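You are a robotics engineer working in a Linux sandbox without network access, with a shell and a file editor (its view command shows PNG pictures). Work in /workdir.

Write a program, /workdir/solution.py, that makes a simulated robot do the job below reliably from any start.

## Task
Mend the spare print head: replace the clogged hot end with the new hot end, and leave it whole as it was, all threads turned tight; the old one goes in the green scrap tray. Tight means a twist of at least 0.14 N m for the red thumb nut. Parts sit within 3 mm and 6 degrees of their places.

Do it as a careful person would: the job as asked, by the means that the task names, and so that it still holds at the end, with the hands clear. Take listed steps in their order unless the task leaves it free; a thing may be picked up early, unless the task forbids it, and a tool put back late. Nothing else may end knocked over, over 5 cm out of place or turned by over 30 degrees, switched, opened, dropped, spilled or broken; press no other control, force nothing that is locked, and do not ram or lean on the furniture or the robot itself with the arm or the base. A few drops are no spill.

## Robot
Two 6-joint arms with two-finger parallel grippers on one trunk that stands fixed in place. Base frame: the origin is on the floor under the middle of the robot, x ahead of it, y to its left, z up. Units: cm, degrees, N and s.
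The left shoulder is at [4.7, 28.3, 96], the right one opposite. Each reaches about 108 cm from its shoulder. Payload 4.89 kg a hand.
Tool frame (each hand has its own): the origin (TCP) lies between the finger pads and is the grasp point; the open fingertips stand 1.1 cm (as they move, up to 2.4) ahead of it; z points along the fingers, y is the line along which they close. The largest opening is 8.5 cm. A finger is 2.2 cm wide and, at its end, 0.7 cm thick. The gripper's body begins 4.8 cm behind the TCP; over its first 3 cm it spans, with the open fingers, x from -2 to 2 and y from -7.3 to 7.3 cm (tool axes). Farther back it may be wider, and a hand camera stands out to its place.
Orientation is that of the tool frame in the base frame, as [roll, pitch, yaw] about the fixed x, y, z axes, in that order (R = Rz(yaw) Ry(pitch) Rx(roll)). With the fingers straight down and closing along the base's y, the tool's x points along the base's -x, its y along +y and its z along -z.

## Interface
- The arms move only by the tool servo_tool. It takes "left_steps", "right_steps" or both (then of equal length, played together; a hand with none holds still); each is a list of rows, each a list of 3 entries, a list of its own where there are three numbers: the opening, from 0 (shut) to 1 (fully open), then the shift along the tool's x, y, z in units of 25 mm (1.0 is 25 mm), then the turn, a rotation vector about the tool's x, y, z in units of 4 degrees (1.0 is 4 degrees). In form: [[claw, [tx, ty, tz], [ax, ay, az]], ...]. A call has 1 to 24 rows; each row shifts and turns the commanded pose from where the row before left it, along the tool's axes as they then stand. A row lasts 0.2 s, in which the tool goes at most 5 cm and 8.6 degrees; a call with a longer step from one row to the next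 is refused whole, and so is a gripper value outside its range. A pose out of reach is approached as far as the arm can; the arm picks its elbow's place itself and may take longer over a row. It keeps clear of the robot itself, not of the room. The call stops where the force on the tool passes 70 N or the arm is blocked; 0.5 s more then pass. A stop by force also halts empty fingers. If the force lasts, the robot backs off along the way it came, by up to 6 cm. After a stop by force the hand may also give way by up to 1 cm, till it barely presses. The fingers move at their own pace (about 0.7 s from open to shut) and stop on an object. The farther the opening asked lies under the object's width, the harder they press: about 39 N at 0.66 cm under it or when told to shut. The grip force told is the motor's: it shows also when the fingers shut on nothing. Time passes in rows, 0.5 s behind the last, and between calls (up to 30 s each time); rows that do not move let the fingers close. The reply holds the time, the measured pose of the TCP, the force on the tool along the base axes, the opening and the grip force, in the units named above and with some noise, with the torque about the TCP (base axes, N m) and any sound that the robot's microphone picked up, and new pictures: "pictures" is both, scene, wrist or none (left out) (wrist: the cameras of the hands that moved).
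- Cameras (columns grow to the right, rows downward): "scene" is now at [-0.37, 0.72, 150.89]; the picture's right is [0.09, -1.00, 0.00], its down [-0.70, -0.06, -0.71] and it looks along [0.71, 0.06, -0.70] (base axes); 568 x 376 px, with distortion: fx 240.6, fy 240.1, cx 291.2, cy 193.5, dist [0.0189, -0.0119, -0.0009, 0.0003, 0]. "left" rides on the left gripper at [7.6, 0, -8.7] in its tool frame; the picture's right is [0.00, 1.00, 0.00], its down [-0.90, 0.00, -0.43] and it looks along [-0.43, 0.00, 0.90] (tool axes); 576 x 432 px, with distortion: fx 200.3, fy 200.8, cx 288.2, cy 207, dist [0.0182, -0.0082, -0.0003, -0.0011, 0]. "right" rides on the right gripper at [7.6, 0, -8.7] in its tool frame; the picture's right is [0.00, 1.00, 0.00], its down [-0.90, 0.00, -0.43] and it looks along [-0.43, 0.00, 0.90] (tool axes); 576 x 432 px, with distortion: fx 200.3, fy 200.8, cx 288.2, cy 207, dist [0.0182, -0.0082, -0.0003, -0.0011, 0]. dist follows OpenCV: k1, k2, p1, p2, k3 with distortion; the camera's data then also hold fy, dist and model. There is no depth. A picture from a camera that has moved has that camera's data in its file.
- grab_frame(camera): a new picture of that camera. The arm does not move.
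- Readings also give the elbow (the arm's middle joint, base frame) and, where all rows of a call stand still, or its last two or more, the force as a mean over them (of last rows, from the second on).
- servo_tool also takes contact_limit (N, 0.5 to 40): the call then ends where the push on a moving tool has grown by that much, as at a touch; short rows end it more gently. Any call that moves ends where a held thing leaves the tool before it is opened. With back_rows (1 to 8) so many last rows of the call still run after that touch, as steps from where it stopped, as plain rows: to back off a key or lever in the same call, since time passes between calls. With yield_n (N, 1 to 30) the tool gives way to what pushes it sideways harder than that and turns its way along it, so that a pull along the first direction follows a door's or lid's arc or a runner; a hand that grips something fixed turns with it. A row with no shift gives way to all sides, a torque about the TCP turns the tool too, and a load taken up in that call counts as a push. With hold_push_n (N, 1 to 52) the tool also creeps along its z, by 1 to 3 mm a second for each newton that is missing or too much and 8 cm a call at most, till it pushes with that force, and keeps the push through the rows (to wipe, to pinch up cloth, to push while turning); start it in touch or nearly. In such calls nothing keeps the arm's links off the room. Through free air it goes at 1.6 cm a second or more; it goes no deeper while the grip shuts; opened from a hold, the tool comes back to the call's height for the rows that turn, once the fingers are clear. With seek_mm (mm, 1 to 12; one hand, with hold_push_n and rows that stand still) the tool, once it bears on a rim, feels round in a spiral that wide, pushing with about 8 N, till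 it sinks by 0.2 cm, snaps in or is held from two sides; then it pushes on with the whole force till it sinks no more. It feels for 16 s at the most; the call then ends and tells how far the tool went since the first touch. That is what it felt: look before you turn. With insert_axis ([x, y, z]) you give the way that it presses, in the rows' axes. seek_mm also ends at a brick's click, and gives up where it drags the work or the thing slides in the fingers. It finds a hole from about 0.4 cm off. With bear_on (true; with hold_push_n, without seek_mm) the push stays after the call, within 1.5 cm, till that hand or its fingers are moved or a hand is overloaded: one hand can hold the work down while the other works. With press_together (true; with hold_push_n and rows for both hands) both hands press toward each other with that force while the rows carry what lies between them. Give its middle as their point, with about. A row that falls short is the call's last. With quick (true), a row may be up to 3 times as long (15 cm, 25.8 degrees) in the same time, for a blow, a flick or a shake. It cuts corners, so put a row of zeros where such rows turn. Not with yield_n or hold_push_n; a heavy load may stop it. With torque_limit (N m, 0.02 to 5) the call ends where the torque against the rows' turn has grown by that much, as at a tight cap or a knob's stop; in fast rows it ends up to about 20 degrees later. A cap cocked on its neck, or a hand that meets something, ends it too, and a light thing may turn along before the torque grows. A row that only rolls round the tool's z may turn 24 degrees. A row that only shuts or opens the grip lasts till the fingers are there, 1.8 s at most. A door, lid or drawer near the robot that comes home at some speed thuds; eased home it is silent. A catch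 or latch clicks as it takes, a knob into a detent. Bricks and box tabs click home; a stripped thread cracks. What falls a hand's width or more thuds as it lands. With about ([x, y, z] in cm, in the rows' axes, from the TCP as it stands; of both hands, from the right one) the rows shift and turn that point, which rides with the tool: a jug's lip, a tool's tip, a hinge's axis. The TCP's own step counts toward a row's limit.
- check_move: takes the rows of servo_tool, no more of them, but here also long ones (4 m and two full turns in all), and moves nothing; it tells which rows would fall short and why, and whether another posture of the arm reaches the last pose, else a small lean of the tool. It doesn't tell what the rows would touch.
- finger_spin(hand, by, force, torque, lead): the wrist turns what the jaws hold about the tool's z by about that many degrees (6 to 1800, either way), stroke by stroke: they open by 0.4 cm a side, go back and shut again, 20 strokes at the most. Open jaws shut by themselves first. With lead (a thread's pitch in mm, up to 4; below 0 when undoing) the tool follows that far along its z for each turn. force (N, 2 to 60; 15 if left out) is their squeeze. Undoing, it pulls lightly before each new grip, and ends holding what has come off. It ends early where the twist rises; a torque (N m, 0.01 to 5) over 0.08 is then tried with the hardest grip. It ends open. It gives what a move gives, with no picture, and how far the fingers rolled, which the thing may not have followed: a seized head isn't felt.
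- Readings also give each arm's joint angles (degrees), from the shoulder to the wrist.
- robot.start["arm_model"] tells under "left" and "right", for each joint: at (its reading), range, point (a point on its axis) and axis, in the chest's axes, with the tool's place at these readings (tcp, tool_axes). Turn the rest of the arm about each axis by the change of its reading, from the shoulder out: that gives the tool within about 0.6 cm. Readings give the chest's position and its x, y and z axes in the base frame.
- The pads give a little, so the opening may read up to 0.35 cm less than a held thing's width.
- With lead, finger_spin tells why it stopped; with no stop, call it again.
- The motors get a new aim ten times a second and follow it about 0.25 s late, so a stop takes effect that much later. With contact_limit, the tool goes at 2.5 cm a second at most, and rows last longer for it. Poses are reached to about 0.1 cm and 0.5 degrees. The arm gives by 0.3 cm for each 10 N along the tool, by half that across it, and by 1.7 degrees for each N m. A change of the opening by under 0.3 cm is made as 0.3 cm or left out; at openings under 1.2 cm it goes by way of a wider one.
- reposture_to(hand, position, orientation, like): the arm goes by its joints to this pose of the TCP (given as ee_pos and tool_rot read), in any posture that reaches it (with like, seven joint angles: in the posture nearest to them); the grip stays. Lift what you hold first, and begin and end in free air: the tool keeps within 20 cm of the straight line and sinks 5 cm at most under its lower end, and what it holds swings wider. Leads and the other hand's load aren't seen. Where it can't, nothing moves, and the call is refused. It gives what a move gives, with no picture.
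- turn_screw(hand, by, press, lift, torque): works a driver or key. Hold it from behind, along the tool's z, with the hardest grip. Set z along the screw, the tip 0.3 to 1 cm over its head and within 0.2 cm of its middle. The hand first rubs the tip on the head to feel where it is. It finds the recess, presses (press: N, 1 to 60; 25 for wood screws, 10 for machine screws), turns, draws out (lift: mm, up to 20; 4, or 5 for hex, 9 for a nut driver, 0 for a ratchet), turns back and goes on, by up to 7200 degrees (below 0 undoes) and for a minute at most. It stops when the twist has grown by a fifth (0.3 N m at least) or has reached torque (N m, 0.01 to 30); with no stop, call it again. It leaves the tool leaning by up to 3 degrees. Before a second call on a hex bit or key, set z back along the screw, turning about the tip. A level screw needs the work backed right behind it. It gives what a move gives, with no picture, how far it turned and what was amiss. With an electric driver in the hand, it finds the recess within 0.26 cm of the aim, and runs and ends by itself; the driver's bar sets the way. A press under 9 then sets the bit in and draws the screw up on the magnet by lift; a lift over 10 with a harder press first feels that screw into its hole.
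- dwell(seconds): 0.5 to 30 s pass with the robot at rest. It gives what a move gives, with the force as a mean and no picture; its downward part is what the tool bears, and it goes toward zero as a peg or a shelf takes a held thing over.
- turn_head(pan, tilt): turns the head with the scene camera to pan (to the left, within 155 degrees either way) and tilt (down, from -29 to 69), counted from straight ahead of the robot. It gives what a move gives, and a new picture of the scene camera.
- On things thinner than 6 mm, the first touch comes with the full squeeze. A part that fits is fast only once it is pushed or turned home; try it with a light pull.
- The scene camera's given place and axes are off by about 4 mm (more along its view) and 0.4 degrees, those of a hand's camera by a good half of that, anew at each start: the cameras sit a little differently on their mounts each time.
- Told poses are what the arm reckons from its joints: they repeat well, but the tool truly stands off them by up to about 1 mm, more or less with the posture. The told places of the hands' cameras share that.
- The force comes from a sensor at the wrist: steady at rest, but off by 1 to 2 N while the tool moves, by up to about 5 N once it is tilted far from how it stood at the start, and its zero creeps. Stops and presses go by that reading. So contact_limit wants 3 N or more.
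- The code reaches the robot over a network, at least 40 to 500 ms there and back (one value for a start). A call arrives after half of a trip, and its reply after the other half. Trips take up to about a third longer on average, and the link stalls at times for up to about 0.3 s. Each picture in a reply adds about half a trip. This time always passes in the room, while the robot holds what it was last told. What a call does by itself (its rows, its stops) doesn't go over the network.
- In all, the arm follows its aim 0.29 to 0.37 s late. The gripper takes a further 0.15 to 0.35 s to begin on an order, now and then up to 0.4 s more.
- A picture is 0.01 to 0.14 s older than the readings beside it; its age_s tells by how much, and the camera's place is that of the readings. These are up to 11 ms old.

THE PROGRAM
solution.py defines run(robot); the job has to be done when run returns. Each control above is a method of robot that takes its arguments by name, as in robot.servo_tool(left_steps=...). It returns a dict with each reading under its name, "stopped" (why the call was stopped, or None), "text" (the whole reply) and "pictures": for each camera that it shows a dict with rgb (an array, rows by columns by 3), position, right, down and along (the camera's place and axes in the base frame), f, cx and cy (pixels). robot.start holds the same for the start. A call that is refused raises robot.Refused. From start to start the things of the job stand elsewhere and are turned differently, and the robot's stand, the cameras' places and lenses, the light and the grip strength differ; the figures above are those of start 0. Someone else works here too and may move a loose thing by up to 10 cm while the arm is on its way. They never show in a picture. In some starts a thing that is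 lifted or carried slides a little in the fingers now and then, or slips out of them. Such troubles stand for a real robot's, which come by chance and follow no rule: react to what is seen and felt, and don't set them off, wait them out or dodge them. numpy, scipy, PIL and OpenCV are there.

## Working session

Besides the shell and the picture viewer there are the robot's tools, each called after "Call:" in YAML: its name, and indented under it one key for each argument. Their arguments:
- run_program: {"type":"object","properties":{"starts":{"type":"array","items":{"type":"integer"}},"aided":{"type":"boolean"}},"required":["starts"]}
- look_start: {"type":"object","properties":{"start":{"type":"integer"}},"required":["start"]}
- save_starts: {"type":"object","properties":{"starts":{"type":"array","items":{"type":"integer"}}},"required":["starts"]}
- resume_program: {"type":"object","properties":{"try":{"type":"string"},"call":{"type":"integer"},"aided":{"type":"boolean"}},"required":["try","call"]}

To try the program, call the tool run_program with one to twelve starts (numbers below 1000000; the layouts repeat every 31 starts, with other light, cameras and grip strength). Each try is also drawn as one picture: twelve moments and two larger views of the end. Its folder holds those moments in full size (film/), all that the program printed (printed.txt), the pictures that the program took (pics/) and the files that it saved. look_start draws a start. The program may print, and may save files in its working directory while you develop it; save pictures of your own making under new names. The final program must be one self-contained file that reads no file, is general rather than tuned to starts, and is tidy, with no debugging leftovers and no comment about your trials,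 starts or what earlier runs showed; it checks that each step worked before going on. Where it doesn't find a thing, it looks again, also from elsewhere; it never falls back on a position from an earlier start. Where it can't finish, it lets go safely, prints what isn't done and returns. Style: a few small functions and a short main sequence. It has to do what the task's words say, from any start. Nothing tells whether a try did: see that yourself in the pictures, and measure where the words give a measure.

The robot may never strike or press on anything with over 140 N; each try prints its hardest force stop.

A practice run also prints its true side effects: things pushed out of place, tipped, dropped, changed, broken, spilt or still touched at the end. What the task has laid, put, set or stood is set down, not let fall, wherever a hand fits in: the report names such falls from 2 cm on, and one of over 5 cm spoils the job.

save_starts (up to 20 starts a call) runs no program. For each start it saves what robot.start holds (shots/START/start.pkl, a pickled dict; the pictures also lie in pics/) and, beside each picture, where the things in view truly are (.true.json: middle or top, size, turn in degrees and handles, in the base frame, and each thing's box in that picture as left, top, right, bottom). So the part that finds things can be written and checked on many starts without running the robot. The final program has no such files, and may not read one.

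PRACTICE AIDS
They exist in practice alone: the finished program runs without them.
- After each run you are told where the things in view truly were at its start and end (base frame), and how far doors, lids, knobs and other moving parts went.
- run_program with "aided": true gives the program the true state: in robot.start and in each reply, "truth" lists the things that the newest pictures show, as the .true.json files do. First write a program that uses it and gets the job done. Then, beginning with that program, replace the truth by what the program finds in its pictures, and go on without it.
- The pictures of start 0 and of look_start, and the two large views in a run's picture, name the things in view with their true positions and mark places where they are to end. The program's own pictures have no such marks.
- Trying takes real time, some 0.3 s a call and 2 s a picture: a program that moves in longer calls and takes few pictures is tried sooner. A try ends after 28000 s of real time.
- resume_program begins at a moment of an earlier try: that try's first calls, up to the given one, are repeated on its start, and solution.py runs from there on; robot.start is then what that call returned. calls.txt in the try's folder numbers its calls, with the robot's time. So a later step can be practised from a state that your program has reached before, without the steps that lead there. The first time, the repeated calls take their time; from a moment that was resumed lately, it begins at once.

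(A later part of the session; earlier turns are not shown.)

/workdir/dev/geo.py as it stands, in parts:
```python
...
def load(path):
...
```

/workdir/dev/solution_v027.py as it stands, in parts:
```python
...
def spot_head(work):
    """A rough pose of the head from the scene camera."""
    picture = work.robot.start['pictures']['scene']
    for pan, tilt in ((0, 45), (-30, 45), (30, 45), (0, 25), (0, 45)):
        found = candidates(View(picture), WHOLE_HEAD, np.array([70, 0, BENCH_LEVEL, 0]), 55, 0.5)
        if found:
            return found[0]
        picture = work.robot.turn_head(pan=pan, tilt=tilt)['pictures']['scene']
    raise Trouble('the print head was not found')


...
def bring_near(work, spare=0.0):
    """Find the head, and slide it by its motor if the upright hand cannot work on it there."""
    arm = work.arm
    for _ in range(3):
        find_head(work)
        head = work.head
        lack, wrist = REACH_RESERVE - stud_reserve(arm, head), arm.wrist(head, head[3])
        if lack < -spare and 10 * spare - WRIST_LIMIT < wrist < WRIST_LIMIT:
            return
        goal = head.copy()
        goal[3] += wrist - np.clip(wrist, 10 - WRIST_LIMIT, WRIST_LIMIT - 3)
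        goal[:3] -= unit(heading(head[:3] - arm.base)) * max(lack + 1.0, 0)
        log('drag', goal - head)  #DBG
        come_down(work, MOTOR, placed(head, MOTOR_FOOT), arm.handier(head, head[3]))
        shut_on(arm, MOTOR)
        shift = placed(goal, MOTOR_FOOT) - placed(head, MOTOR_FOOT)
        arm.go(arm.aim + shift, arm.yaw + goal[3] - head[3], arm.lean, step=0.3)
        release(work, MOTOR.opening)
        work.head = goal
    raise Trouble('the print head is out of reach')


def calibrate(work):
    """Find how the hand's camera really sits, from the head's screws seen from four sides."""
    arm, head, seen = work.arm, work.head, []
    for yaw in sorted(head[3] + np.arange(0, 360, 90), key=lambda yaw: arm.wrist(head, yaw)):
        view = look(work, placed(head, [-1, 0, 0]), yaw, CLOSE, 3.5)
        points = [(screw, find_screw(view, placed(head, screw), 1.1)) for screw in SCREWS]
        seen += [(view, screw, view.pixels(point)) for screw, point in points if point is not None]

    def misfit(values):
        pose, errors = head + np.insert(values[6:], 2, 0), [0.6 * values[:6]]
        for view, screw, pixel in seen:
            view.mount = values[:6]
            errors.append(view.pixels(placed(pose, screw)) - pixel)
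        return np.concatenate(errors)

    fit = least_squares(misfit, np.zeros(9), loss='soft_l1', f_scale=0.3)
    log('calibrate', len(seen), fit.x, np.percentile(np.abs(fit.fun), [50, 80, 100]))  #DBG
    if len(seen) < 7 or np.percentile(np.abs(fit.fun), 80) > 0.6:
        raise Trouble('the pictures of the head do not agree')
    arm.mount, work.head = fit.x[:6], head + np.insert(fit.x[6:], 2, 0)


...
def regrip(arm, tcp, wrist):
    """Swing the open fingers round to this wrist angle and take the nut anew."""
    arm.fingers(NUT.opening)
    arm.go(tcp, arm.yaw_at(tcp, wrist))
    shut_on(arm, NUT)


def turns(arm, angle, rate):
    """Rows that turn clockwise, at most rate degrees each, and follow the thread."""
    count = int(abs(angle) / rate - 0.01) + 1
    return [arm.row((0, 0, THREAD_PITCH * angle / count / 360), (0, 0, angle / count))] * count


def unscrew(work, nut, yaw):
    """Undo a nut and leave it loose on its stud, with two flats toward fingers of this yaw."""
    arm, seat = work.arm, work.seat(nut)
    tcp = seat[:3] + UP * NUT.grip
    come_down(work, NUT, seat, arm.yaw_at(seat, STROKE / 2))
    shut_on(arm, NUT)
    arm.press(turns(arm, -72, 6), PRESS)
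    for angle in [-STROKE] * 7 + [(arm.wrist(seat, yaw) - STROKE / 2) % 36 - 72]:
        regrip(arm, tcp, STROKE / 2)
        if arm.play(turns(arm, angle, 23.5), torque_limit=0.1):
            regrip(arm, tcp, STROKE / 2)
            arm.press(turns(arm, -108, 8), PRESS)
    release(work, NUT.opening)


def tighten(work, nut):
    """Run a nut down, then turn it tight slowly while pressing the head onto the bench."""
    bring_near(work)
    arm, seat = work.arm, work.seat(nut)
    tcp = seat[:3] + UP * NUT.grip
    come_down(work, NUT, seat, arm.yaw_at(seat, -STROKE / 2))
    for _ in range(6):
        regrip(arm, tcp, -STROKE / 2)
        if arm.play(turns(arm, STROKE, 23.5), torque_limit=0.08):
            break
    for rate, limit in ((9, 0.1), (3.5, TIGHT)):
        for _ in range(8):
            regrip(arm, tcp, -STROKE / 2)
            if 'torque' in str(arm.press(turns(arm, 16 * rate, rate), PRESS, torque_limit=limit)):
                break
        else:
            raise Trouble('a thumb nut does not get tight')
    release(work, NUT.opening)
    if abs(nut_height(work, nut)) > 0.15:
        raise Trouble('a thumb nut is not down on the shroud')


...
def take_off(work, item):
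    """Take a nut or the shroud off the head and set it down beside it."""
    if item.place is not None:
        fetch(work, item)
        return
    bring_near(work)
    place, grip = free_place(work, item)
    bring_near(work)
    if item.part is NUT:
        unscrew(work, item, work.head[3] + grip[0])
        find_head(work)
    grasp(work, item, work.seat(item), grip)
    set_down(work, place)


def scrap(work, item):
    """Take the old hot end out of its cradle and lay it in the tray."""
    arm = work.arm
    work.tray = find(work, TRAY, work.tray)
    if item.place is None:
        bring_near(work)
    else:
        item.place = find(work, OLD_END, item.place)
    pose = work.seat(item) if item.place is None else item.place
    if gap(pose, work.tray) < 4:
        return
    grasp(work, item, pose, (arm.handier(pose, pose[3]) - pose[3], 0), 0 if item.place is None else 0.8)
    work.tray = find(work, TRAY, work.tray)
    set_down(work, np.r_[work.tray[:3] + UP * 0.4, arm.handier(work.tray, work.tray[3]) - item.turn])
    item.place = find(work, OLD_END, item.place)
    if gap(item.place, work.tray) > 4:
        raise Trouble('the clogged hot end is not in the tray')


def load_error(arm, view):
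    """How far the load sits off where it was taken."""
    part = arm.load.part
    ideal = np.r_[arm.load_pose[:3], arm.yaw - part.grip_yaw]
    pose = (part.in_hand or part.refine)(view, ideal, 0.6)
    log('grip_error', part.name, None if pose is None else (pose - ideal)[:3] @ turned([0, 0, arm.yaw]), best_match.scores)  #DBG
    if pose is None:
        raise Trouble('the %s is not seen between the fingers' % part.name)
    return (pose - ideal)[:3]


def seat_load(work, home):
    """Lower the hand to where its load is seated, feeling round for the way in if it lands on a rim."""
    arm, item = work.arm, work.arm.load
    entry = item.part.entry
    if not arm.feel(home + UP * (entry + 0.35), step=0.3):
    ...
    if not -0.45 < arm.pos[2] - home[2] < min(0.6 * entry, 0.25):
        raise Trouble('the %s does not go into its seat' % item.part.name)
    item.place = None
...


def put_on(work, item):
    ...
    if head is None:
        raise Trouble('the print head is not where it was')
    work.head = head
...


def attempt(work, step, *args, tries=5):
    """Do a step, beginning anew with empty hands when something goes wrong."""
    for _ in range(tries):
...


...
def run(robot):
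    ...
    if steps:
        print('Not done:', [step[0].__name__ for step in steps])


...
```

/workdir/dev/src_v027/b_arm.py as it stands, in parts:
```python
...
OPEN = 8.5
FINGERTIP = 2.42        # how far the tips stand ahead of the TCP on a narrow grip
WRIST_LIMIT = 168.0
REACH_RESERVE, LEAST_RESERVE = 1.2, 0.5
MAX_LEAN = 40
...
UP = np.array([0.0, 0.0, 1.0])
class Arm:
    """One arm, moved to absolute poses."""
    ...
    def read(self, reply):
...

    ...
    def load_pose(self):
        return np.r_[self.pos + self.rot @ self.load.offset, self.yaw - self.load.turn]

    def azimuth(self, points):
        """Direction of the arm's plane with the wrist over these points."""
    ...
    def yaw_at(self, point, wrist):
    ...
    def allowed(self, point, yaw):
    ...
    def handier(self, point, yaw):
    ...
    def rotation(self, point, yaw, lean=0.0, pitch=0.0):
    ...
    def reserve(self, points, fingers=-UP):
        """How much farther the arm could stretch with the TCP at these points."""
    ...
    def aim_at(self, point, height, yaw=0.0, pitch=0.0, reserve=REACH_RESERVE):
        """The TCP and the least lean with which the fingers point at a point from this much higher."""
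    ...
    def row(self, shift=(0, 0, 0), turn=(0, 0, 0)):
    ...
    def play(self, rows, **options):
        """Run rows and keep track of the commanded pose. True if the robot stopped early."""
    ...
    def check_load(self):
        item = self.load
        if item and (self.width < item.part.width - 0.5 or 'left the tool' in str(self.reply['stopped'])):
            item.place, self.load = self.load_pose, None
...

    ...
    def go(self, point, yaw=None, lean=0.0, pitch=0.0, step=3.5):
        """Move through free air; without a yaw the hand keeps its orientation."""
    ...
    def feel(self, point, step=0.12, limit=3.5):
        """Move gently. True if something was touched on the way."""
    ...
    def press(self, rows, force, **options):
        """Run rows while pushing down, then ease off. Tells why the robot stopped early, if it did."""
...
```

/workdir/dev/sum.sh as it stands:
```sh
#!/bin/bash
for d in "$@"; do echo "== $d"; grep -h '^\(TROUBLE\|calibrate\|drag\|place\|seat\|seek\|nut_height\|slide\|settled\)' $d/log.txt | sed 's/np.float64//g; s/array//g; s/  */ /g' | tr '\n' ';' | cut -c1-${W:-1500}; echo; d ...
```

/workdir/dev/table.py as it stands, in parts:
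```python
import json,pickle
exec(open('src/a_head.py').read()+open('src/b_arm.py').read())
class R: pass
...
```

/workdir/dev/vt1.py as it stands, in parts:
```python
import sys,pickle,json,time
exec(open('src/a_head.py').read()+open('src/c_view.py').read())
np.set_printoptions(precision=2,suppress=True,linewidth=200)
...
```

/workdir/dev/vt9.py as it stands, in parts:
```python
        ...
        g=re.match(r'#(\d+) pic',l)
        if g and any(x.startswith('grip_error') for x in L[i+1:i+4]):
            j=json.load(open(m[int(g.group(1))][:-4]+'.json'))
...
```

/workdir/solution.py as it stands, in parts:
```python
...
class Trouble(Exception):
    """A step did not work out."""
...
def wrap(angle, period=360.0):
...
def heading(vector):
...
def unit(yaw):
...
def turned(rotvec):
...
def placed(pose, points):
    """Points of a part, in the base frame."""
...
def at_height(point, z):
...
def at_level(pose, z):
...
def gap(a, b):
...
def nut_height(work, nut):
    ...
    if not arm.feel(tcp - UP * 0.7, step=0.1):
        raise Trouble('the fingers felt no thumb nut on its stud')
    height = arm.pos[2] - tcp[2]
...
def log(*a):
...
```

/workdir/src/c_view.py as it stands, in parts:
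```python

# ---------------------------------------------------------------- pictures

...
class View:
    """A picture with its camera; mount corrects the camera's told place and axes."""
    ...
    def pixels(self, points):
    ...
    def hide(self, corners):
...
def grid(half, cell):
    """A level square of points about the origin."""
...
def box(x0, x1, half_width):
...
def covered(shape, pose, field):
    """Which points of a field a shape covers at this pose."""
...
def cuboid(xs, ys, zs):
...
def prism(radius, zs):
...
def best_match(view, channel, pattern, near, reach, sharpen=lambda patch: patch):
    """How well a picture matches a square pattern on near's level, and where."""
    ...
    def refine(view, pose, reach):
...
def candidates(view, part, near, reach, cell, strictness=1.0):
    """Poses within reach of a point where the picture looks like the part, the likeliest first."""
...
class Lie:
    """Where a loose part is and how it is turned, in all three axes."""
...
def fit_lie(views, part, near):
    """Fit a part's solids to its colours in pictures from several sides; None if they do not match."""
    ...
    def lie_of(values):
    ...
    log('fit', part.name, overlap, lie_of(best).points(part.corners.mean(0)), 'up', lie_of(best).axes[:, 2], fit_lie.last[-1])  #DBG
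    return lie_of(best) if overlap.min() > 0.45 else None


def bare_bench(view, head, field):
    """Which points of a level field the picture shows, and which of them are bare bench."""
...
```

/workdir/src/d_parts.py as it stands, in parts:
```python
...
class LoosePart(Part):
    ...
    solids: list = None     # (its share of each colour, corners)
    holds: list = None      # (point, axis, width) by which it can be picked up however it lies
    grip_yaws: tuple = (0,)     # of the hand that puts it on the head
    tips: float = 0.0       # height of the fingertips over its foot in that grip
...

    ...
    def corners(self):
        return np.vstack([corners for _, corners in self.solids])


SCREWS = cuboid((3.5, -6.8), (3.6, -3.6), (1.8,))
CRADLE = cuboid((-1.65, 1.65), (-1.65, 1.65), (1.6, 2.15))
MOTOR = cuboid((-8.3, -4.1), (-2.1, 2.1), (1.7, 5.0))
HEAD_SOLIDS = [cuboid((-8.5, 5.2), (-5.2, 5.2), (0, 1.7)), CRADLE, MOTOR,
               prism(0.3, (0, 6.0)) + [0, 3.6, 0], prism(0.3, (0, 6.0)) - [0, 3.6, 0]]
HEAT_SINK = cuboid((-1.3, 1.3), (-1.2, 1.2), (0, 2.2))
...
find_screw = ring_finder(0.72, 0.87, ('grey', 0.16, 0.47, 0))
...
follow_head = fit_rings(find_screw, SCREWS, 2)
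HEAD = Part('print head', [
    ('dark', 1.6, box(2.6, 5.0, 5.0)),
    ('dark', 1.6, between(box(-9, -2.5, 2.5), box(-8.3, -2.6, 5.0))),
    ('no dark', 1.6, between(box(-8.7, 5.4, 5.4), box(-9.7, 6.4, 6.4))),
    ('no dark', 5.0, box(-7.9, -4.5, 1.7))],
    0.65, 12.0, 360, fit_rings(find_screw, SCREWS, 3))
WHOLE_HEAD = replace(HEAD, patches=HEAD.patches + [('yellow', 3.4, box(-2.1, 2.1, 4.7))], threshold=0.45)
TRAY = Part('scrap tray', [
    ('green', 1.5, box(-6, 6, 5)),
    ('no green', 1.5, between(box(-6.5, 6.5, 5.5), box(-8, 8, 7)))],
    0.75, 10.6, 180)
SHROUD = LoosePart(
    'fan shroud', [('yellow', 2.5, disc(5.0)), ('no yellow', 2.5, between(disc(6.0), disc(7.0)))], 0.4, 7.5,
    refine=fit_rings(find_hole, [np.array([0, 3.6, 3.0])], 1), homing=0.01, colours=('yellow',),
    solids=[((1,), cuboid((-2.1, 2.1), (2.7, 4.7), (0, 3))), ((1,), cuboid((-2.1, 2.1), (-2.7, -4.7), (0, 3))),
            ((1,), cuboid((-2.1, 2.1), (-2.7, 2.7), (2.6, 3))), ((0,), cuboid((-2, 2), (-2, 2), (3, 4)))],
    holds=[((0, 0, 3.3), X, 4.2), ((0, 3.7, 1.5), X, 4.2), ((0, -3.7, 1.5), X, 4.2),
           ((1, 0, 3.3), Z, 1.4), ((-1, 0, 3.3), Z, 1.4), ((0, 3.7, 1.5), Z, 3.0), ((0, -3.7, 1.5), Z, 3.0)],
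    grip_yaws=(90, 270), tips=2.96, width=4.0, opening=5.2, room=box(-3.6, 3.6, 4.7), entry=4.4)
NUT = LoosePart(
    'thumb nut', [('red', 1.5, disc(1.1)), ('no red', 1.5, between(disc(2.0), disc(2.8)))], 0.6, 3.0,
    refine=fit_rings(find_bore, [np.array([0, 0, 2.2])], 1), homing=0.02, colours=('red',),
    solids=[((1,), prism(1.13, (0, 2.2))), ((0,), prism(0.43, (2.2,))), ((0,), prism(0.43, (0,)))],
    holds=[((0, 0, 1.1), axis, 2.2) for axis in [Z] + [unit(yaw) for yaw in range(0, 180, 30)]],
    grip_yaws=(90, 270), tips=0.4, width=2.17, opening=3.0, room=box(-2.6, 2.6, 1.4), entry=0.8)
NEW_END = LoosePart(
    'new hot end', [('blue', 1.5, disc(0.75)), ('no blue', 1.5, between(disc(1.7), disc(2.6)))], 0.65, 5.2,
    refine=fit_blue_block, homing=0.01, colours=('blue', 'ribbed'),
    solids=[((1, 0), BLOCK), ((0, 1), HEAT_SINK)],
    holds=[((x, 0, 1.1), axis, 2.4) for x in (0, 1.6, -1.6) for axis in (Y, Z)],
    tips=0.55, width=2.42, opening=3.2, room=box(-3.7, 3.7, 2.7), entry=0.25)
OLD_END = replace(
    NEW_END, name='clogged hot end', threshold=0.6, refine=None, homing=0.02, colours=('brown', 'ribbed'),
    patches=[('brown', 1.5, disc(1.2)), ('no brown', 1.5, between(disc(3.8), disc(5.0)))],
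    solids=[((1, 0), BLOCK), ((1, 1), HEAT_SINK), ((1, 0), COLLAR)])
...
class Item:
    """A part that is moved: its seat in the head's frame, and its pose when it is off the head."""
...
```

View /tmp/m.png

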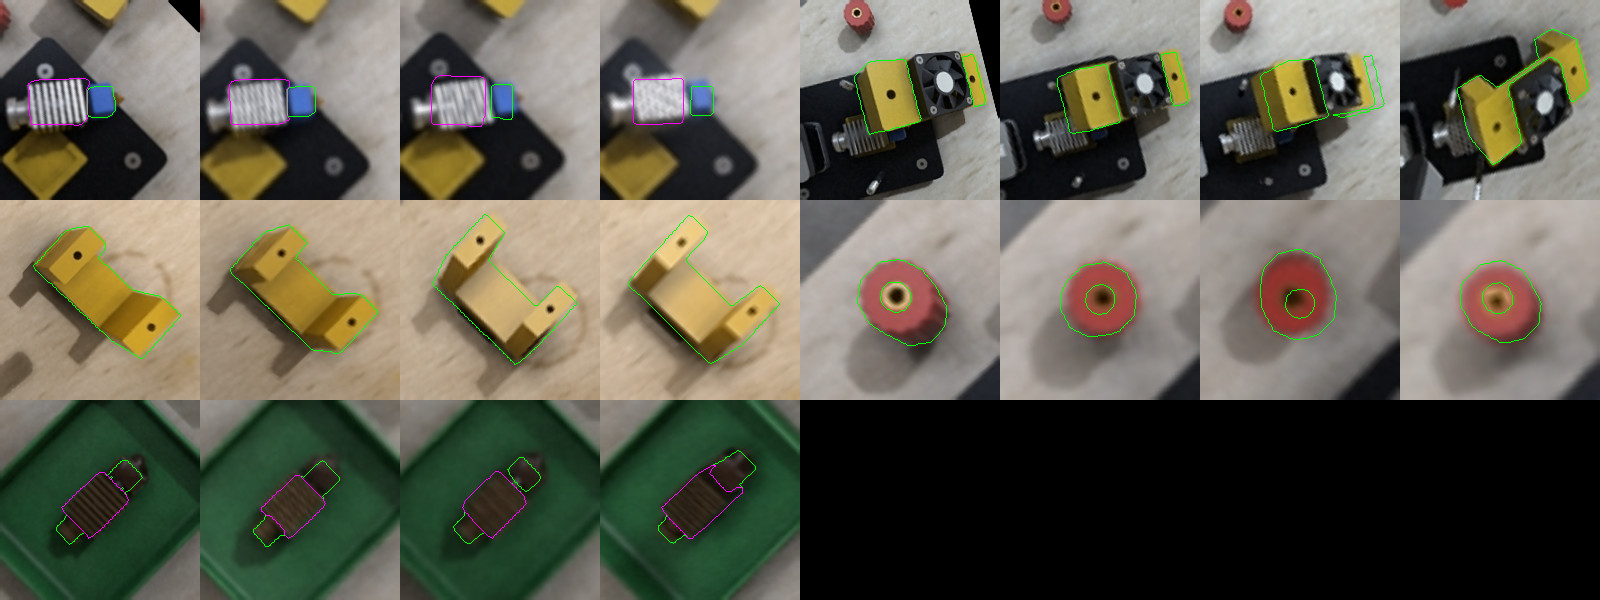

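```bash
cd /workdir && python - <<'EOF'
s=open('src/b_arm.py').read()
s=s.replace("""        return np.r_[self.pos + self.rot @ self.load.offset, self.yaw - self.load.turn]
""","""        return np.r_[self.pos + self.rot @ self.load.held.origin, self.yaw - self.load.turn]

    def load_depth(self, rot):
        \"\"\"How far the load reaches below the TCP with the hand turned like this.\"\"\"
        return -(self.load.held.points(self.load.part.corners) @ rot[2]).min()
""")
s=s.replace("if item and (self.width < item.part.width - 0.5 or 'left","if item and (self.width < 0.8 or 'left")
open('src/b_arm.py','w').write(s)

s=open('src/c_view.py').read()
s=s.replace("""    return lie_of(best) if overlap.min() > 0.45 else None
""","""    lie = lie_of(best)
    if part.two_sided and lie.axes[2, 2] < 0:
        lie = Lie(lie.points(UP * part.height), lie.axes * [1, -1, -1])
    return lie if overlap.min() > 0.45 else None
""")
open('src/c_view.py','w').write(s)

s=open('src/d_parts.py').read()
s=s.replace("""    holds: list = None      # (point, axis, width) by which it can be picked up however it lies
""","""    two_sided: bool = True  # it is the same upside down
    holds: list = None      # (fingertips' point, axis, width) by which it can be picked up however it lies
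""")
s=s.replace("""        return np.vstack([corners for _, corners in self.solids])
""","""        return np.vstack([corners for _, corners in self.solids])

    @property
    def height(self):
        return self.corners[:, 2].max()
""")
s=s.replace("""    holds=[((0, 0, 3.3), X, 4.2), ((0, 3.7, 1.5), X, 4.2), ((0, -3.7, 1.5), X, 4.2),
           ((1, 0, 3.3), Z, 1.4), ((-1, 0, 3.3), Z, 1.4), ((0, 3.7, 1.5), Z, 3.0), ((0, -3.7, 1.5), Z, 3.0)],
    grip_yaws""","""    holds=[((0, 0, 2.9), X, 4.2), ((0, 3.7, 1.4), X, 4.2), ((0, -3.7, 1.4), X, 4.2),
           ((0.8, 0, 3.3), Z, 1.4), ((-0.8, 0, 3.3), Z, 1.4), ((0, 3.5, 1.5), Z, 3.0), ((0, -3.5, 1.5), Z, 3.0)],
    two_sided=False, grip_yaws""")
open('src/d_parts.py','w').write(s)
EOF
cat > src/e_job.py <<'EOF'


# ---------------------------------------------------------------- looking

BENCH_LEVEL = 80.0      # nominal; the true level is felt on the head
TRAVEL = 10.6           # heights over the bench: of the empty hand on its way,
CARRY = 7.3             # of a carried part's foot,
CLOSE, WIDE = 11.5, 26.0    # and of the hand for close and wide pictures


class Work:
    """The arms and what is known about the bench."""

    def __init__(self, robot):
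        self.robot = robot
        self.arms = [Arm(robot, 'right'), Arm(robot, 'left')]
        self.main = self.arm = self.arms[0]     # the one that works on the head, and the one in use
        self.head = None
        self.tray = None
        self.nuts = [Item(NUT, (0, 3.6, 5.2)), Item(NUT, (0, -3.6, 5.2))]
        self.shroud = Item(SHROUD, (0, 0, 1.6))
        self.old_end, self.new_end = Item(OLD_END, (0, 0, 1.9)), Item(NEW_END, (0, 0, 1.9))
        self.items = self.nuts + [self.shroud, self.old_end, self.new_end]

    @property
    def level(self):
        return BENCH_LEVEL if self.head is None else self.head[2]

    def seat(self, item):
        return np.r_[placed(self.head, item.seat), self.head[3]]

    def pose(self, item):
        return self.seat(item) if item.place is None else item.place


def look(work, point, yaw, height, ahead=3.0):
    """Take a picture of a point of the bench from above."""
    arm = work.arm
    yaw = arm.allowed(point, yaw)
    tcp, lean = arm.aim_at(at_height(point, work.level) - unit(yaw) * ahead, height)
    arm.opening = arm.opening if arm.load else OPEN
    arm.go(tcp, yaw, lean)
    return arm.view()


def sweep(arm, point, wrists):
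    """The yaws for some wrist angles, or for their opposites if those begin nearer."""
    return arm.yaw_at(point, np.multiply(wrists, 1 if arm.wrist(arm.aim, arm.yaw) > 0 else -1))


def wide_views(work, point):
    return (look(work, point, yaw, WIDE) for yaw in sweep(work.arm, point, [140, 60, -60, -140]))


def guesses(work, part, last):
    """Where to look for a part: where it was last, then wherever wide pictures of the bench suggest."""
    if last is not None:
        yield last
    tried, near = [], at_level(work.head if last is None else last, work.level)
    for offset in ([0, 0, 0], [-12, 14, 0], [0, -20, 0]):
        for view in wide_views(work, work.head[:3] + offset):
            for guess in candidates(view, part, near, 40, part.radius / 18, 0.95):
                in_reach = min(arm.aim_at(guess, CLOSE)[1] for arm in work.arms) < MAX_LEAN
                if in_reach and all(gap(guess, other) > 3 for other in tried):
                    tried.append(guess)
                    yield guess


def inspect(work, part, guess):
    """Follow a guess up with close pictures till the head or the tray lies right under the camera."""
    for retry in range(3):
        yaw = guess[3] if part.period == 360 else work.arm.handier(guess, guess[3])
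        view = look(work, guess, yaw, CLOSE, 7.0 if part is TRAY else 3.0)
        found = candidates(view, part, at_level(guess, work.level), 12, part.radius / 40)
        if not found:
            return None
        pose = part.refine(view, found[0], 0.9) if part.refine else found[0]
        log('inspect', part.name, pose, getattr(best_match, 'scores', ''))  #DBG
        if pose is not None and (retry or (gap(pose, guess) < 3 and abs(pose[3] - guess[3]) < 20)):
            return pose
        guess = found[0]
    return None


def find(work, part, last):
    """The pose of the head or the tray."""
    for guess in guesses(work, part, last):
        pose = inspect(work, part, guess)
        if pose is not None:
            return pose
    raise Trouble('the %s was not found' % part.name)


def find_head(work):
    work.head = find(work, HEAD, work.head)


def without_likes(work, item, view):
    """Blank out what has a part's colour and is known to be something else."""
    if item.part is SHROUD:
        view.hide(placed(work.head, CRADLE))
    for other in work.items:
        if other is not item and other.part is item.part:
            view.hide(placed(work.pose(other), prism(1.4, (-0.6, 2.4))))
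    return view


def survey(work, item, guess):
    """Follow a guess up with a picture from above and three from the sides."""
    part, yaws = item.part, sweep(work.arm, guess, [125, 0, -125])
    views = [without_likes(work, item, look(work, guess, yaws[0], CLOSE, 7.0))]
    for spot in candidates(views[0], part, at_level(guess, work.level), 9, part.radius / 30)[:1]:
        views += [without_likes(work, item, look(work, spot, yaw, CLOSE, 0.0)) for yaw in yaws]
        return fit_lie(views, part, spot)
    return None


def locate(work, item):
    """How a loose part lies."""
    for guess in guesses(work, item.part, item.place):
        lie = survey(work, item, guess)
        if lie is not None:
            item.place = lie.pose
            return lie
    raise Trouble('the %s was not found' % item.part.name)


# ---------------------------------------------------------------- choosing grips and places
# A grip is (turn, pitch): the hand's yaw less the part's, and the hand's pitch.

MAP_CELL = 0.3
FINGER = np.vstack([cuboid(np.linspace(-1.1, 1.1, 6), np.arange(*span, 0.4), [height])      # beside a held part
                    for span, height in (((0.2, 1.9), 0), ((2.2, 3.1), 3.5), ((3.4, 5.1), 5.0))])


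def grips(part):
    """The ways to hold a part for putting it on the head, the most upright first."""
    return [(turn, pitch) for pitch in (0, -6, 6, -12, 12, -18, 18) for turn in part.grip_yaws]


def reach_left(arm, part, feet, yaw, pitch):
    """The arm's reserve when it carries a part over these points of the bench; none if its wrist is too twisted."""
    fingers = arm.rotation(None, yaw, 0, pitch)[:, 2]
    tcp = feet[..., :3] + UP * (CARRY + part.tips) - FINGERTIP * fingers
    return np.where(abs(arm.wrist(tcp - 24.2 * fingers, yaw)) < WRIST_LIMIT, arm.reserve(tcp, fingers), -np.inf)


def serves(work, item, grip, feet, yaw, reserve):
    """Whether a grip takes a part, with this yaw on these points of the bench, to its seat and back."""
    arm, seat, (turn, pitch) = work.main, at_level(work.seat(item), work.level), grip
    wrists = arm.wrist(feet, yaw + turn), arm.wrist(seat, seat[3] + turn)
    return ((reach_left(arm, item.part, seat, seat[3] + turn, pitch) > LEAST_RESERVE + 0.1)
            & (reach_left(arm, item.part, feet, yaw + turn, pitch) > reserve)
            & ((abs(wrists[0] - wrists[1]) < 150) | (pitch == 0)))


def lowest_tips(work, point, yaw, width):
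    """How low the open fingers can come round a point without meeting the head or what is on it."""
    fingers = np.vstack([(FINGER + [0, width / 2, 0]) * [1, side, 1] for side in (1, -1)])
    local = (placed(np.r_[point[:2], work.level, yaw], fingers) - work.head[:3]) @ turned([0, 0, work.head[3]])
    solids = HEAD_SOLIDS + [corners + item.seat for item in work.items if item.place is None
                            for _, corners in item.part.solids]
    heights = [0.0]
    for corners in solids:
        over = ((local > corners.min(0) - 0.25) & (local < corners.max(0) + 0.25))[:, :2].all(1)
        heights += list(corners[:, 2].max() - local[over, 2])
    return work.level + max(heights) + 0.25


def serving_grip(work, item):
    """A grip that takes a part from where it stands to its seat, if there is one."""
    pose, part = item.place, item.part
    for turn, pitch in grips(part):
        if (serves(work, item, (turn, pitch), pose, pose[3], REACH_RESERVE)
                and lowest_tips(work, pose, pose[3] + turn, part.width) < pose[2] + part.tips):
            return turn, pitch
    return None


def best_hold(work, item, lie):
    """The fingertips' point, the yaw and the width for picking a part up as it lies, and whether to roll it over."""
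    part, options = item.part, []
    for point, axis, width in part.holds:
        middle, line = lie.points(point), lie.axes @ axis
        rolls = part is not OLD_END and (axis is Z or lie.axes[2, 2] < -0.7)
        for twist in (0, -20, 20):
            yaw = work.arm.handier(middle, heading(line) + 90 + twist)
            tips = at_height(middle, max(middle[2] + (0.1 if rolls else -0.5), lowest_tips(work, middle, yaw, width)))
            merit = (middle[2] - 3 * max(tips[2] - middle[2] - 0.1, 0) - 6 * line[2] ** 2 + rolls
                     - 0.3 * np.hypot(*point[:2]) - abs(twist) / 30 + item.mishaps * np.random.uniform(0, 0.6))
            options.append((merit, tips, yaw, width, rolls))
    log('hold', *max(options, key=lambda option: option[0]))  #DBG
    return max(options, key=lambda option: option[0])[1:]


def free_bench(work, item):
    """A field round the head, and which of its points are bare bench that the big shroud will not need."""
    field = grid(30, MAP_CELL) + work.head[:3]
    seen, bare = np.sum([bare_bench(view, work.head, field) for view in wide_views(work, work.head)], 0)
    _, labels, stats, _ = cv2.connectedComponentsWithStats(np.uint8(2 * bare <= seen))
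    stain = stats[labels, cv2.CC_STAT_AREA] * MAP_CELL ** 2 < 5
    free = ((labels == 0) | stain) & ~covered(box(-9.0, 5.7, 6.0), work.head, field)
    if item is not work.shroud and work.shroud.place is None:
        free &= ~covered(SHROUD.room, best_place(work, work.shroud, field, free)[0], field)
    return field, free


def best_place(work, item, field, free):
    """The pose near the head that leaves a part the most room, and a grip that serves there."""
    arm, part, options = work.arm, item.part, []
    room = cv2.distanceTransform(np.pad(np.uint8(free), 1), cv2.DIST_L2, 5)[1:-1, 1:-1] * MAP_CELL
    for yaw in work.main.yaw_at(work.head, np.arange(-130, 131, 20)) - part.grip_yaws[0]:
        margin = cv2.erode(room, np.uint8(covered(part.room, [0, 0, 0, yaw], grid(6, MAP_CELL))))
        feet, margin = field[margin > 0.25], margin[margin > 0.25]
        merit = (40 * np.minimum(margin, 0.9) + 8 * np.minimum(margin, 1.8) + 2 * np.minimum(margin, 4)
                 - np.linalg.norm(feet - work.head[:3], axis=-1))
        lack = REACH_RESERVE - reach_left(arm, part, feet, yaw + item.turn, item.pitch) if arm.load is item else 0
        for grip in grips(part):
            usable = serves(work, item, grip, feet, yaw, REACH_RESERVE + 0.5) & (lack < 5)
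            if usable.any():
                score = np.where(usable, merit - abs(grip[1]) - 6 * np.maximum(lack, 0), -np.inf)
                options.append((score.max(), np.r_[feet[score.argmax()], yaw], grip))
    if not options:
        raise Trouble('there is no free place for the ' + part.name)
    log('place', part.name, *max(options, key=lambda option: option[0]))  #DBG
    return max(options, key=lambda option: option[0])[1:]


def rolling_place(work, field, free):
    """A point of bare bench with room for the hand to lean far back toward the shoulder."""
    def area(obstacles, shape):
        kernel = covered(shape, [0, 0, 0, work.arm.azimuth(work.head)], grid(30, MAP_CELL))
        return cv2.filter2D(np.float32(obstacles), -1, np.float32(kernel) * MAP_CELL ** 2)

    tall = covered(box(-8.5, 5.2, 5.2), work.head, field) | covered(SHROUD.room, work.pose(work.shroud), field)
    cost = (6 * area(~free, box(-4, 5, 5.5)) + area(~free, box(-12, -4, 3)) + 3 * area(tall, box(-30, 0, 11))
            + np.linalg.norm(field - work.head[:3], axis=-1) - 4 * np.minimum(work.main.reserve(field + UP * TRAVEL), 0))
    log('rolling place', field.reshape(-1, 3)[cost.argmin()], cost.min())  #DBG
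    return field.reshape(-1, 3)[cost.argmin()]


# ---------------------------------------------------------------- handling

ROLL_LEAN = 60.0        # past the angle at which any of the parts tips onto its next face


def rise(work):
    """Lift the hand, or its load, clear of the studs."""
    arm = work.arm
    height = work.level + (CARRY + arm.load_depth(arm.rot) if arm.load else TRAVEL) - arm.pos[2]
    if height > 0.3:
        arm.go(arm.aim + UP * height, step=2.0)


def use_arm(work, arm):
    """Take the other arm out of the way."""
    other = work.arms[arm is work.arms[0]]
    rest = np.array([42.0, 36.0 * other.sign, 114.0])
    if gap(other.aim, rest) > 1:
        other.go(other.aim + (UP - 0.4 * unit(other.azimuth(other.aim))) * max(work.level + 20 - other.aim[2], 0))
        other.go(rest, other.yaw_at(rest, 0))
    work.arm = arm


def hand_for(arm, tips, yaw, pitch=0.0):
    """The TCP and the least lean that put the fingertips at a point."""
    _, lean = arm.aim_at(tips, FINGERTIP, yaw, pitch, LEAST_RESERVE)
    rot = arm.rotation(tips, yaw, lean, pitch)
    return tips + UP * 1.1 * np.abs(rot[2, :2]).sum() - FINGERTIP * rot[:, 2], lean


def come_down(work, tips, yaw, opening, pitch=0.0):
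    """Lower the open fingertips to a point."""
    arm, above = work.arm, at_height(tips, work.level + TRAVEL - FINGERTIP)
    tcp, lean = hand_for(arm, above, yaw, pitch)
    arm.opening = opening + lean / 30
    arm.go(tcp, yaw, lean, pitch)
    if abs(arm.width - arm.opening) > 0.3:
        arm.fingers(arm.opening)
    if arm.feel(tcp + tips - above, step=0.35) and arm.pos[2] > (tcp + tips - above)[2] + 0.3:
        raise Trouble('the fingers met something on their way down')


def shut_on(arm, name, width, tolerance=0.16):
    if abs(arm.fingers(0) - width) > tolerance:
        raise Trouble('the fingers did not shut on the ' + name)


def take(work, item, lie, tips, turn, pitch):
    """Note how a part lies in the fingers that have just shut on it."""
    arm = work.arm
    pitch += arm.lean * unit(arm.azimuth(tips)) @ unit(arm.yaw)
    square = arm.rotation(None, arm.yaw, 0, pitch)
    item.held = Lie((tips - arm.pos) @ arm.rot * [1, 0, 1] + (lie.origin - tips) @ square, square.T @ lie.axes)
    item.turn, item.pitch, arm.load = turn, pitch, item


def grasp(work, item, grip, slack=0.0):
    """Grip a part that stands upright, on its seat or on the bench."""
    part, pose, (turn, pitch) = item.part, work.pose(item), grip
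    tips = pose[:3] + UP * part.tips
    come_down(work, tips, pose[3] + turn, part.opening + slack, pitch)
    item.place = pose
    shut_on(work.arm, part.name, part.width)
    take(work, item, Lie(pose[:3], turned([0, 0, pose[3]])), tips, turn, pitch)


def lift_out(work):
    """Lift the load, gently at first, from a place that it is not to go back to."""
    arm, item = work.arm, work.arm.load
    if arm.feel(arm.aim + UP, step=0.12, limit=5.0):
        arm.load = None
        item.place = None if gap(item.place, work.seat(item)) < 0.3 else item.place
        raise Trouble('the %s is still fast' % item.part.name)
    item.place = None
    rise(work)


def pick_up(work, item, lie):
    """Lift a part however it lies, with an arm that reaches it well. True if it is held for rolling it over."""
    leans = {arm: arm.aim_at(lie.pose, TRAVEL)[1] for arm in work.arms}
    use_arm(work, work.main if leans[work.main] < 18 else min(leans, key=leans.get))
    tips, yaw, width, rolls = best_hold(work, item, lie)
    item.mishaps += 1
    come_down(work, tips, yaw, width + 1.4)
    shut_on(work.arm, item.part.name, width, 0.6)
    turn = item.part.grip_yaws[0] + 180 * (lie.axes[:, 0] @ unit(yaw) < 0)
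    take(work, item, lie, tips, turn, 0.0)
    slope = np.degrees(np.arctan2(lie.axes[:, 2] @ unit(yaw), lie.axes[2, 2]))
    item.pitch = 0.0 if rolls else np.clip(item.pitch + wrap(slope, 90), -35, 35)
    lift_out(work)
    item.mishaps = 0
    return rolls


def carry(work, pose):
    """Bring the load, level, over a pose."""
    arm, item = work.arm, work.arm.load
    yaw = arm.allowed(pose, pose[3] + item.turn)
    tcp, lean = hand_for(arm, at_height(pose, work.level + CARRY + item.part.tips), yaw, item.pitch)
    tcp[2] = work.level + CARRY + arm.load_depth(arm.rotation(tcp, yaw, lean, item.pitch))
    arm.go(tcp, yaw, lean, item.pitch, step=2.5)


def lower(work, level):
    """Lower the load till it touches."""
    arm, item = work.arm, work.arm.load
    end = at_height(arm.aim, level + arm.load_depth(arm.rot))
    touched = arm.feel(end + UP, step=0.45) or arm.feel(end - UP)
    log('lower', touched, arm.pos[2] - end[2])  #DBG
    if not touched or arm.pos[2] > end[2] + 1.6:
        item.place = None
        raise Trouble('the %s found nothing to stand on' % item.part.name)
    item.place, arm.load = arm.load_pose, None


def release(work, opening):
    work.arm.fingers(opening)
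    rise(work)


def set_down(work, pose):
    carry(work, pose)
    lower(work, pose[2])
    release(work, work.arm.width + 1.3)


def roll_over(work, point):
    """Set the load down with the hand leaning so far that it comes to rest on its next face, its top more up."""
    arm, item = work.arm, work.arm.load
    yaw = arm.azimuth(point) + np.copysign(90, item.held.axes[1, 2])
    carry(work, np.r_[point, yaw - item.turn])
    arm.go(arm.aim - 3 * unit(arm.azimuth(point)), yaw, ROLL_LEAN)
    lower(work, work.level)
    arm.fingers(arm.width + 0.6)
    arm.go(arm.aim - 3 * arm.rot[:, 2], step=0.5)
    rise(work)
    arm.go(arm.aim, yaw)


def let_go(work):
    """Set down whatever is held, where it came from if it can be, and lift the hand clear."""
    arm, item = work.arm, work.arm.load
    if not item and arm.opening == 0 and arm.width > 0.5:
        arm.fingers(arm.width + 0.8)
    rise(work)
    if item:
        set_down(work, best_place(work, item, *free_bench(work, item))[0] if item.place is None else item.place)


def height_error(work, item):
    """Feel with shut fingers how much higher a part's top is than on its seat."""
    arm, seat = work.arm, work.seat(item)
    tcp = seat[:3] + UP * (item.part.height + FINGERTIP)
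    arm.opening = 0.0
    arm.go(at_height(tcp, work.level + TRAVEL), arm.handier(tcp, seat[3]))
    arm.fingers(0)
    if not arm.feel(tcp + UP * 0.8, step=0.35):
        arm.feel(tcp - UP * 1.3, step=0.1)
    error = arm.pos[2] - tcp[2]
    log('height', item.part.name, error)  #DBG
    rise(work)
    return error
EOF
cat > src/f_steps.py <<'EOF'


# ---------------------------------------------------------------- getting ready

THREAD, THREAD_PITCH = 0.6, 0.1     # how far a nut runs down, in all and with each turn


def spot_head(work):
    """A rough pose of the head from the scene camera."""
    picture = work.robot.start['pictures']['scene']
    for pan, tilt in ((0, 45), (-30, 45), (30, 45), (0, 25), (0, 45)):
        found = candidates(View(picture), WHOLE_HEAD, np.array([70, 0, BENCH_LEVEL, 0]), 55, 0.5)
        if found:
            return found[0]
        picture = work.robot.turn_head(pan=pan, tilt=tilt)['pictures']['scene']
    raise Trouble('the print head was not found')


def stud_reserve(arm, head):
    return arm.reserve(placed(head, cuboid((0,), (3.6, -3.6), (TRAVEL,)))).min()


def bring_near(work, spare=0.0):
    """Find the head, and slide it by its motor if the upright hand cannot work on it there."""
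    arm, motor = work.arm, MOTOR.mean(0)
    for _ in range(3):
        find_head(work)
        head = work.head
        lack, wrist = REACH_RESERVE - stud_reserve(arm, head), arm.wrist(head, head[3])
        if lack < -spare and 10 * spare - WRIST_LIMIT < wrist < WRIST_LIMIT:
            return
        goal = head.copy()
        goal[3] += wrist - np.clip(wrist, 10 - WRIST_LIMIT, WRIST_LIMIT - 3)
        goal[:3] -= unit(heading(head[:3] - arm.base)) * max(lack + 1.0, 0)
        log('drag', goal - head)  #DBG
        come_down(work, placed(head, motor), arm.handier(head, head[3]), 6.0)
        shut_on(arm, 'motor', 4.2, 0.25)
        arm.go(arm.aim + placed(goal, motor) - placed(head, motor), arm.yaw + goal[3] - head[3], arm.lean, step=0.3)
        release(work, 6.0)
        work.head = goal
    raise Trouble('the print head is out of reach')


def calibrate(work):
    """Find how the hand's camera really sits, from the head's screws seen from four sides."""
    arm, head, seen = work.arm, work.head, []
    for yaw in sorted(head[3] + np.arange(0, 360, 90), key=lambda yaw: arm.wrist(head, yaw)):
        view = look(work, placed(head, [-1, 0, 0]), yaw, CLOSE, 3.5)
        points = [(screw, find_screw(view, placed(head, screw), 1.1)) for screw in SCREWS]
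        seen += [(view, screw, view.pixels(point)) for screw, point in points if point is not None]

    def misfit(values):
        pose, errors = head + np.insert(values[6:], 2, 0), [0.6 * values[:6]]
        for view, screw, pixel in seen:
            view.mount = values[:6]
            errors.append(view.pixels(placed(pose, screw)) - pixel)
        return np.concatenate(errors)

    fit = least_squares(misfit, np.zeros(9), loss='soft_l1', f_scale=0.3)
    log('calibrate', len(seen), fit.x, np.percentile(np.abs(fit.fun), [50, 80, 100]))  #DBG
    if len(seen) < 7 or np.percentile(np.abs(fit.fun), 80) > 0.6:
        raise Trouble('the pictures of the head do not agree')
    arm.mount, work.head = fit.x[:6], head + np.insert(fit.x[6:], 2, 0)


def set_up(work):
    work.head = spot_head(work)
    for _ in range(2):
        work.main = max(work.arms, key=lambda arm: min(stud_reserve(arm, work.head), 3.0))
        use_arm(work, work.main)
        find_head(work)
    bring_near(work, spare=0.5)
    error = height_error(work, work.nuts[0]) + THREAD
    if error < -0.55:
        raise Trouble('the fingers felt no thumb nut on its stud')
    work.head[2] += error
    calibrate(work)


def fetch(work, item):
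    """Find a loose part, and move it till it stands upright where a grip takes it to its seat."""
    for _ in range(8):
        lie = locate(work, item)
        if lie.axes[2, 2] > 0.95 and abs(lie.origin[2] - work.level) < 0.5 and item.mishaps < 2:
            item.place = at_level(lie.pose, work.level)
            if item.part is NUT:
                item.place[3] = work.main.azimuth(item.place) + 90
            if serving_grip(work, item):
                return
        bench = free_bench(work, item)
        if pick_up(work, item, lie):
            roll_over(work, rolling_place(work, *bench))
        else:
            set_down(work, best_place(work, item, *bench)[0])
        use_arm(work, work.main)
    raise Trouble('the %s could not be stood up within reach' % item.part.name)


# ---------------------------------------------------------------- threads

STROKE = 324.0          # a whole number of the nut's ten flats
TURNING_TIPS = 0.88     # height of the fingertips over a loose nut's foot at which they pass over the fan
PRESS = 15.0            # N; keeps the loose head from turning along
TIGHT = 0.26            # N m; well over the 0.14 that is asked for


def regrip(work, nut, wrist):
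    """Swing the open fingers round to this wrist angle and take the nut anew."""
    arm, tcp = work.arm, work.seat(nut)[:3] + UP * (TURNING_TIPS + FINGERTIP)
    arm.fingers(NUT.opening)
    arm.go(tcp, arm.yaw_at(tcp, wrist))
    shut_on(arm, NUT.name, NUT.width, 0.25)


def reach_round(work, nut, wrist):
    tips = work.seat(nut)[:3] + UP * TURNING_TIPS
    come_down(work, tips, work.arm.yaw_at(tips, wrist), NUT.opening)


def turns(arm, angle, rate):
    """Rows that turn clockwise, at most rate degrees each, and follow the thread."""
    count = int(abs(angle) / rate - 0.01) + 1
    return [arm.row((0, 0, THREAD_PITCH * angle / count / 360), (0, 0, angle / count))] * count


def unscrew(work, nut, yaw):
    """Undo a nut and leave it loose on its stud, with two flats toward fingers of this yaw."""
    arm = work.arm
    reach_round(work, nut, STROKE / 2)
    shut_on(arm, NUT.name, NUT.width, 0.25)
    arm.press(turns(arm, -72, 6), PRESS)
    for angle in [-STROKE] * 7 + [(arm.wrist(arm.pos, yaw) - STROKE / 2) % 36 - 72]:
        regrip(work, nut, STROKE / 2)
        if arm.play(turns(arm, angle, 23.5), torque_limit=0.1):
            regrip(work, nut, STROKE / 2)
            arm.press(turns(arm, -108, 8), PRESS)
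    release(work, NUT.opening)


def tighten(work, nut):
    """Run a nut down, then turn it tight slowly while pressing the head onto the bench."""
    arm = work.arm
    reach_round(work, nut, -STROKE / 2)
    for _ in range(6):
        regrip(work, nut, -STROKE / 2)
        if arm.play(turns(arm, STROKE, 23.5), torque_limit=0.08):
            break
    for rate, limit in ((9, 0.1), (3.5, TIGHT)):
        for _ in range(8):
            regrip(work, nut, -STROKE / 2)
            if 'torque' in str(arm.press(turns(arm, 16 * rate, rate), PRESS, torque_limit=limit)):
                break
        else:
            raise Trouble('a thumb nut does not get tight')
    release(work, NUT.opening)
    if abs(height_error(work, nut) + THREAD) > 0.15:
        raise Trouble('a thumb nut is not down on the shroud')


# ---------------------------------------------------------------- taking apart and putting together

def take_off(work, item):
    """Take a nut or the shroud off the head and set it down beside it."""
    if item.place is not None:
        fetch(work, item)
        return
    bring_near(work)
    place, grip = best_place(work, item, *free_bench(work, item))
    bring_near(work)
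    if item.part is NUT:
        unscrew(work, item, work.head[3] + grip[0])
        find_head(work)
    grasp(work, item, grip)
    lift_out(work)
    set_down(work, place)


def in_tray(work, lie):
    middle = lie.points(HEAT_SINK.mean(0))
    return covered(box(-4.5, 4.5, 3.5), work.tray, middle) and middle[2] < work.level + 2.2


def scrap(work, item):
    """Take the old hot end out of its cradle and lay it in the tray."""
    work.tray = find(work, TRAY, work.tray)
    if item.place is None:
        bring_near(work)
        grasp(work, item, (work.arm.handier(work.head, work.head[3]) - work.head[3], 0))
        lift_out(work)
    else:
        lie = locate(work, item)
        if in_tray(work, lie):
            return
        pick_up(work, item, lie)
    work.tray = find(work, TRAY, work.tray)
    set_down(work, np.r_[work.tray[:3] + UP * 0.4, work.arm.handier(work.tray, work.tray[3]) - item.turn])
    if not in_tray(work, locate(work, item)):
        raise Trouble('the clogged hot end is not in the tray')


def load_error(arm, view):
    """How far the load seems to sit off where it was taken."""
    part = arm.load.part
    ideal = np.r_[arm.load_pose[:3], arm.yaw - part.grip_yaws[0]]
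    pose = part.refine(view, ideal, 0.7)
    log('grip_error', part.name, None if pose is None else (pose - ideal)[:3] @ turned([0, 0, arm.yaw]), best_match.scores[-1:])  #DBG
    if pose is None:
        raise Trouble('the %s is not seen between the fingers' % part.name)
    return (pose - ideal)[:3]


def seat_load(work):
    """Lower the load onto its seat, feeling round for the way in if it lands on a rim."""
    arm, item = work.arm, work.arm.load
    home, entry = arm.pos + (work.seat(item) - arm.load_pose)[:3], item.part.entry
    if not arm.feel(home + UP * (entry + 0.35), step=0.3):
        log('settled', arm.pos - home)  #DBG
        arm.feel(home - UP * 0.5, step=0.1 if entry < 1 else 0.2, limit=4.0)
    log('seat', item.part.name, arm.pos - home)  #DBG
    if arm.pos[2] > home[2] + entry / 2:
        arm.press([arm.row()] * 24, 8, seek_mm=3)
        log('seek', item.part.name, arm.pos - home)  #DBG
    elif arm.pos[2] > home[2] + 0.12:
        arm.press([arm.row()] * 10, 8)
        log('push', item.part.name, arm.pos - home)  #DBG
    if not -0.45 < arm.pos[2] - home[2] < 0.15 + entry / 5:
        raise Trouble('the %s does not go into its seat' % item.part.name)
    item.place, arm.load = None, None
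    release(work, item.part.opening)


def bring_to_seat(work, item):
    """Take a part from the bench and hold it over its seat, knowing just where both are."""
    arm = work.arm
    fetch(work, item)
    bring_near(work)
    grip = serving_grip(work, item)
    if grip is None:
        raise Trouble('no grip takes the %s to the head' % item.part.name)
    item.mishaps += 1
    log('grip', item.part.name, grip)  #DBG
    grasp(work, item, grip, slack=0.6)
    item.held.origin += load_error(arm, arm.view()) @ arm.rot
    rise(work)
    carry(work, work.seat(item))
    view = arm.view()
    if np.linalg.norm(load_error(arm, view)) > 0.12:
        raise Trouble('the %s has slid in the fingers' % item.part.name)
    head = follow_head(view, work.head, 0.9)
    log('follow', None if head is None else head - work.head, best_match.scores)  #DBG
    if head is None:
        raise Trouble('the print head is not where it was')
    work.head = head


def put_on(work, item):
    """Seat a part on the head and feel that it is there; turn a nut tight."""
    if item.place is not None:
        bring_to_seat(work, item)
        seat_load(work)
    bring_near(work)
    low, high = (-THREAD - 0.12, 0.4) if item.part is NUT else (-0.2, 0.15)
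    if not low < height_error(work, item) < high:
        item.place = work.seat(item)
        raise Trouble('the %s does not sit right' % item.part.name)
    if item.part is NUT:
        tighten(work, item)


def attempt(work, step, *args, tries=8):
    """Do a step, beginning anew with empty hands when something goes wrong."""
    for _ in range(tries):
        try:
            log('STEP', step.__name__, args and args[0].part.name)  #DBG
            let_go(work)
            if work.arm is not work.main:
                use_arm(work, work.main)
            step(work, *args)
            return True
        except Trouble as trouble:
            print('%s: %s' % (step.__name__.replace('_', ' '), trouble))
            log('TROUBLE', trouble)  #DBG
    return False


def withdraw(work):
    for arm in work.arms:
        use_arm(work, arm)


def run(robot):
    work = Work(robot)
    first, second = work.nuts
    steps = [(set_up,), (fetch, work.new_end),
             (take_off, first), (take_off, second), (take_off, work.shroud), (scrap, work.old_end),
             (put_on, work.new_end), (put_on, work.shroud), (put_on, first), (put_on, second)]
    while steps and attempt(work, *steps[0]):
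        steps.pop(0)
    attempt(work, withdraw)
    for step, *items in steps:
        print('Not done:', step.__name__.replace('_', ' '), *[item.part.name for item in items])
EOF
./build.sh; python -m pyflakes solution.py 2>&1 | head
```

```text
1382 solution.py
python3.13: No module named pyflakes
```

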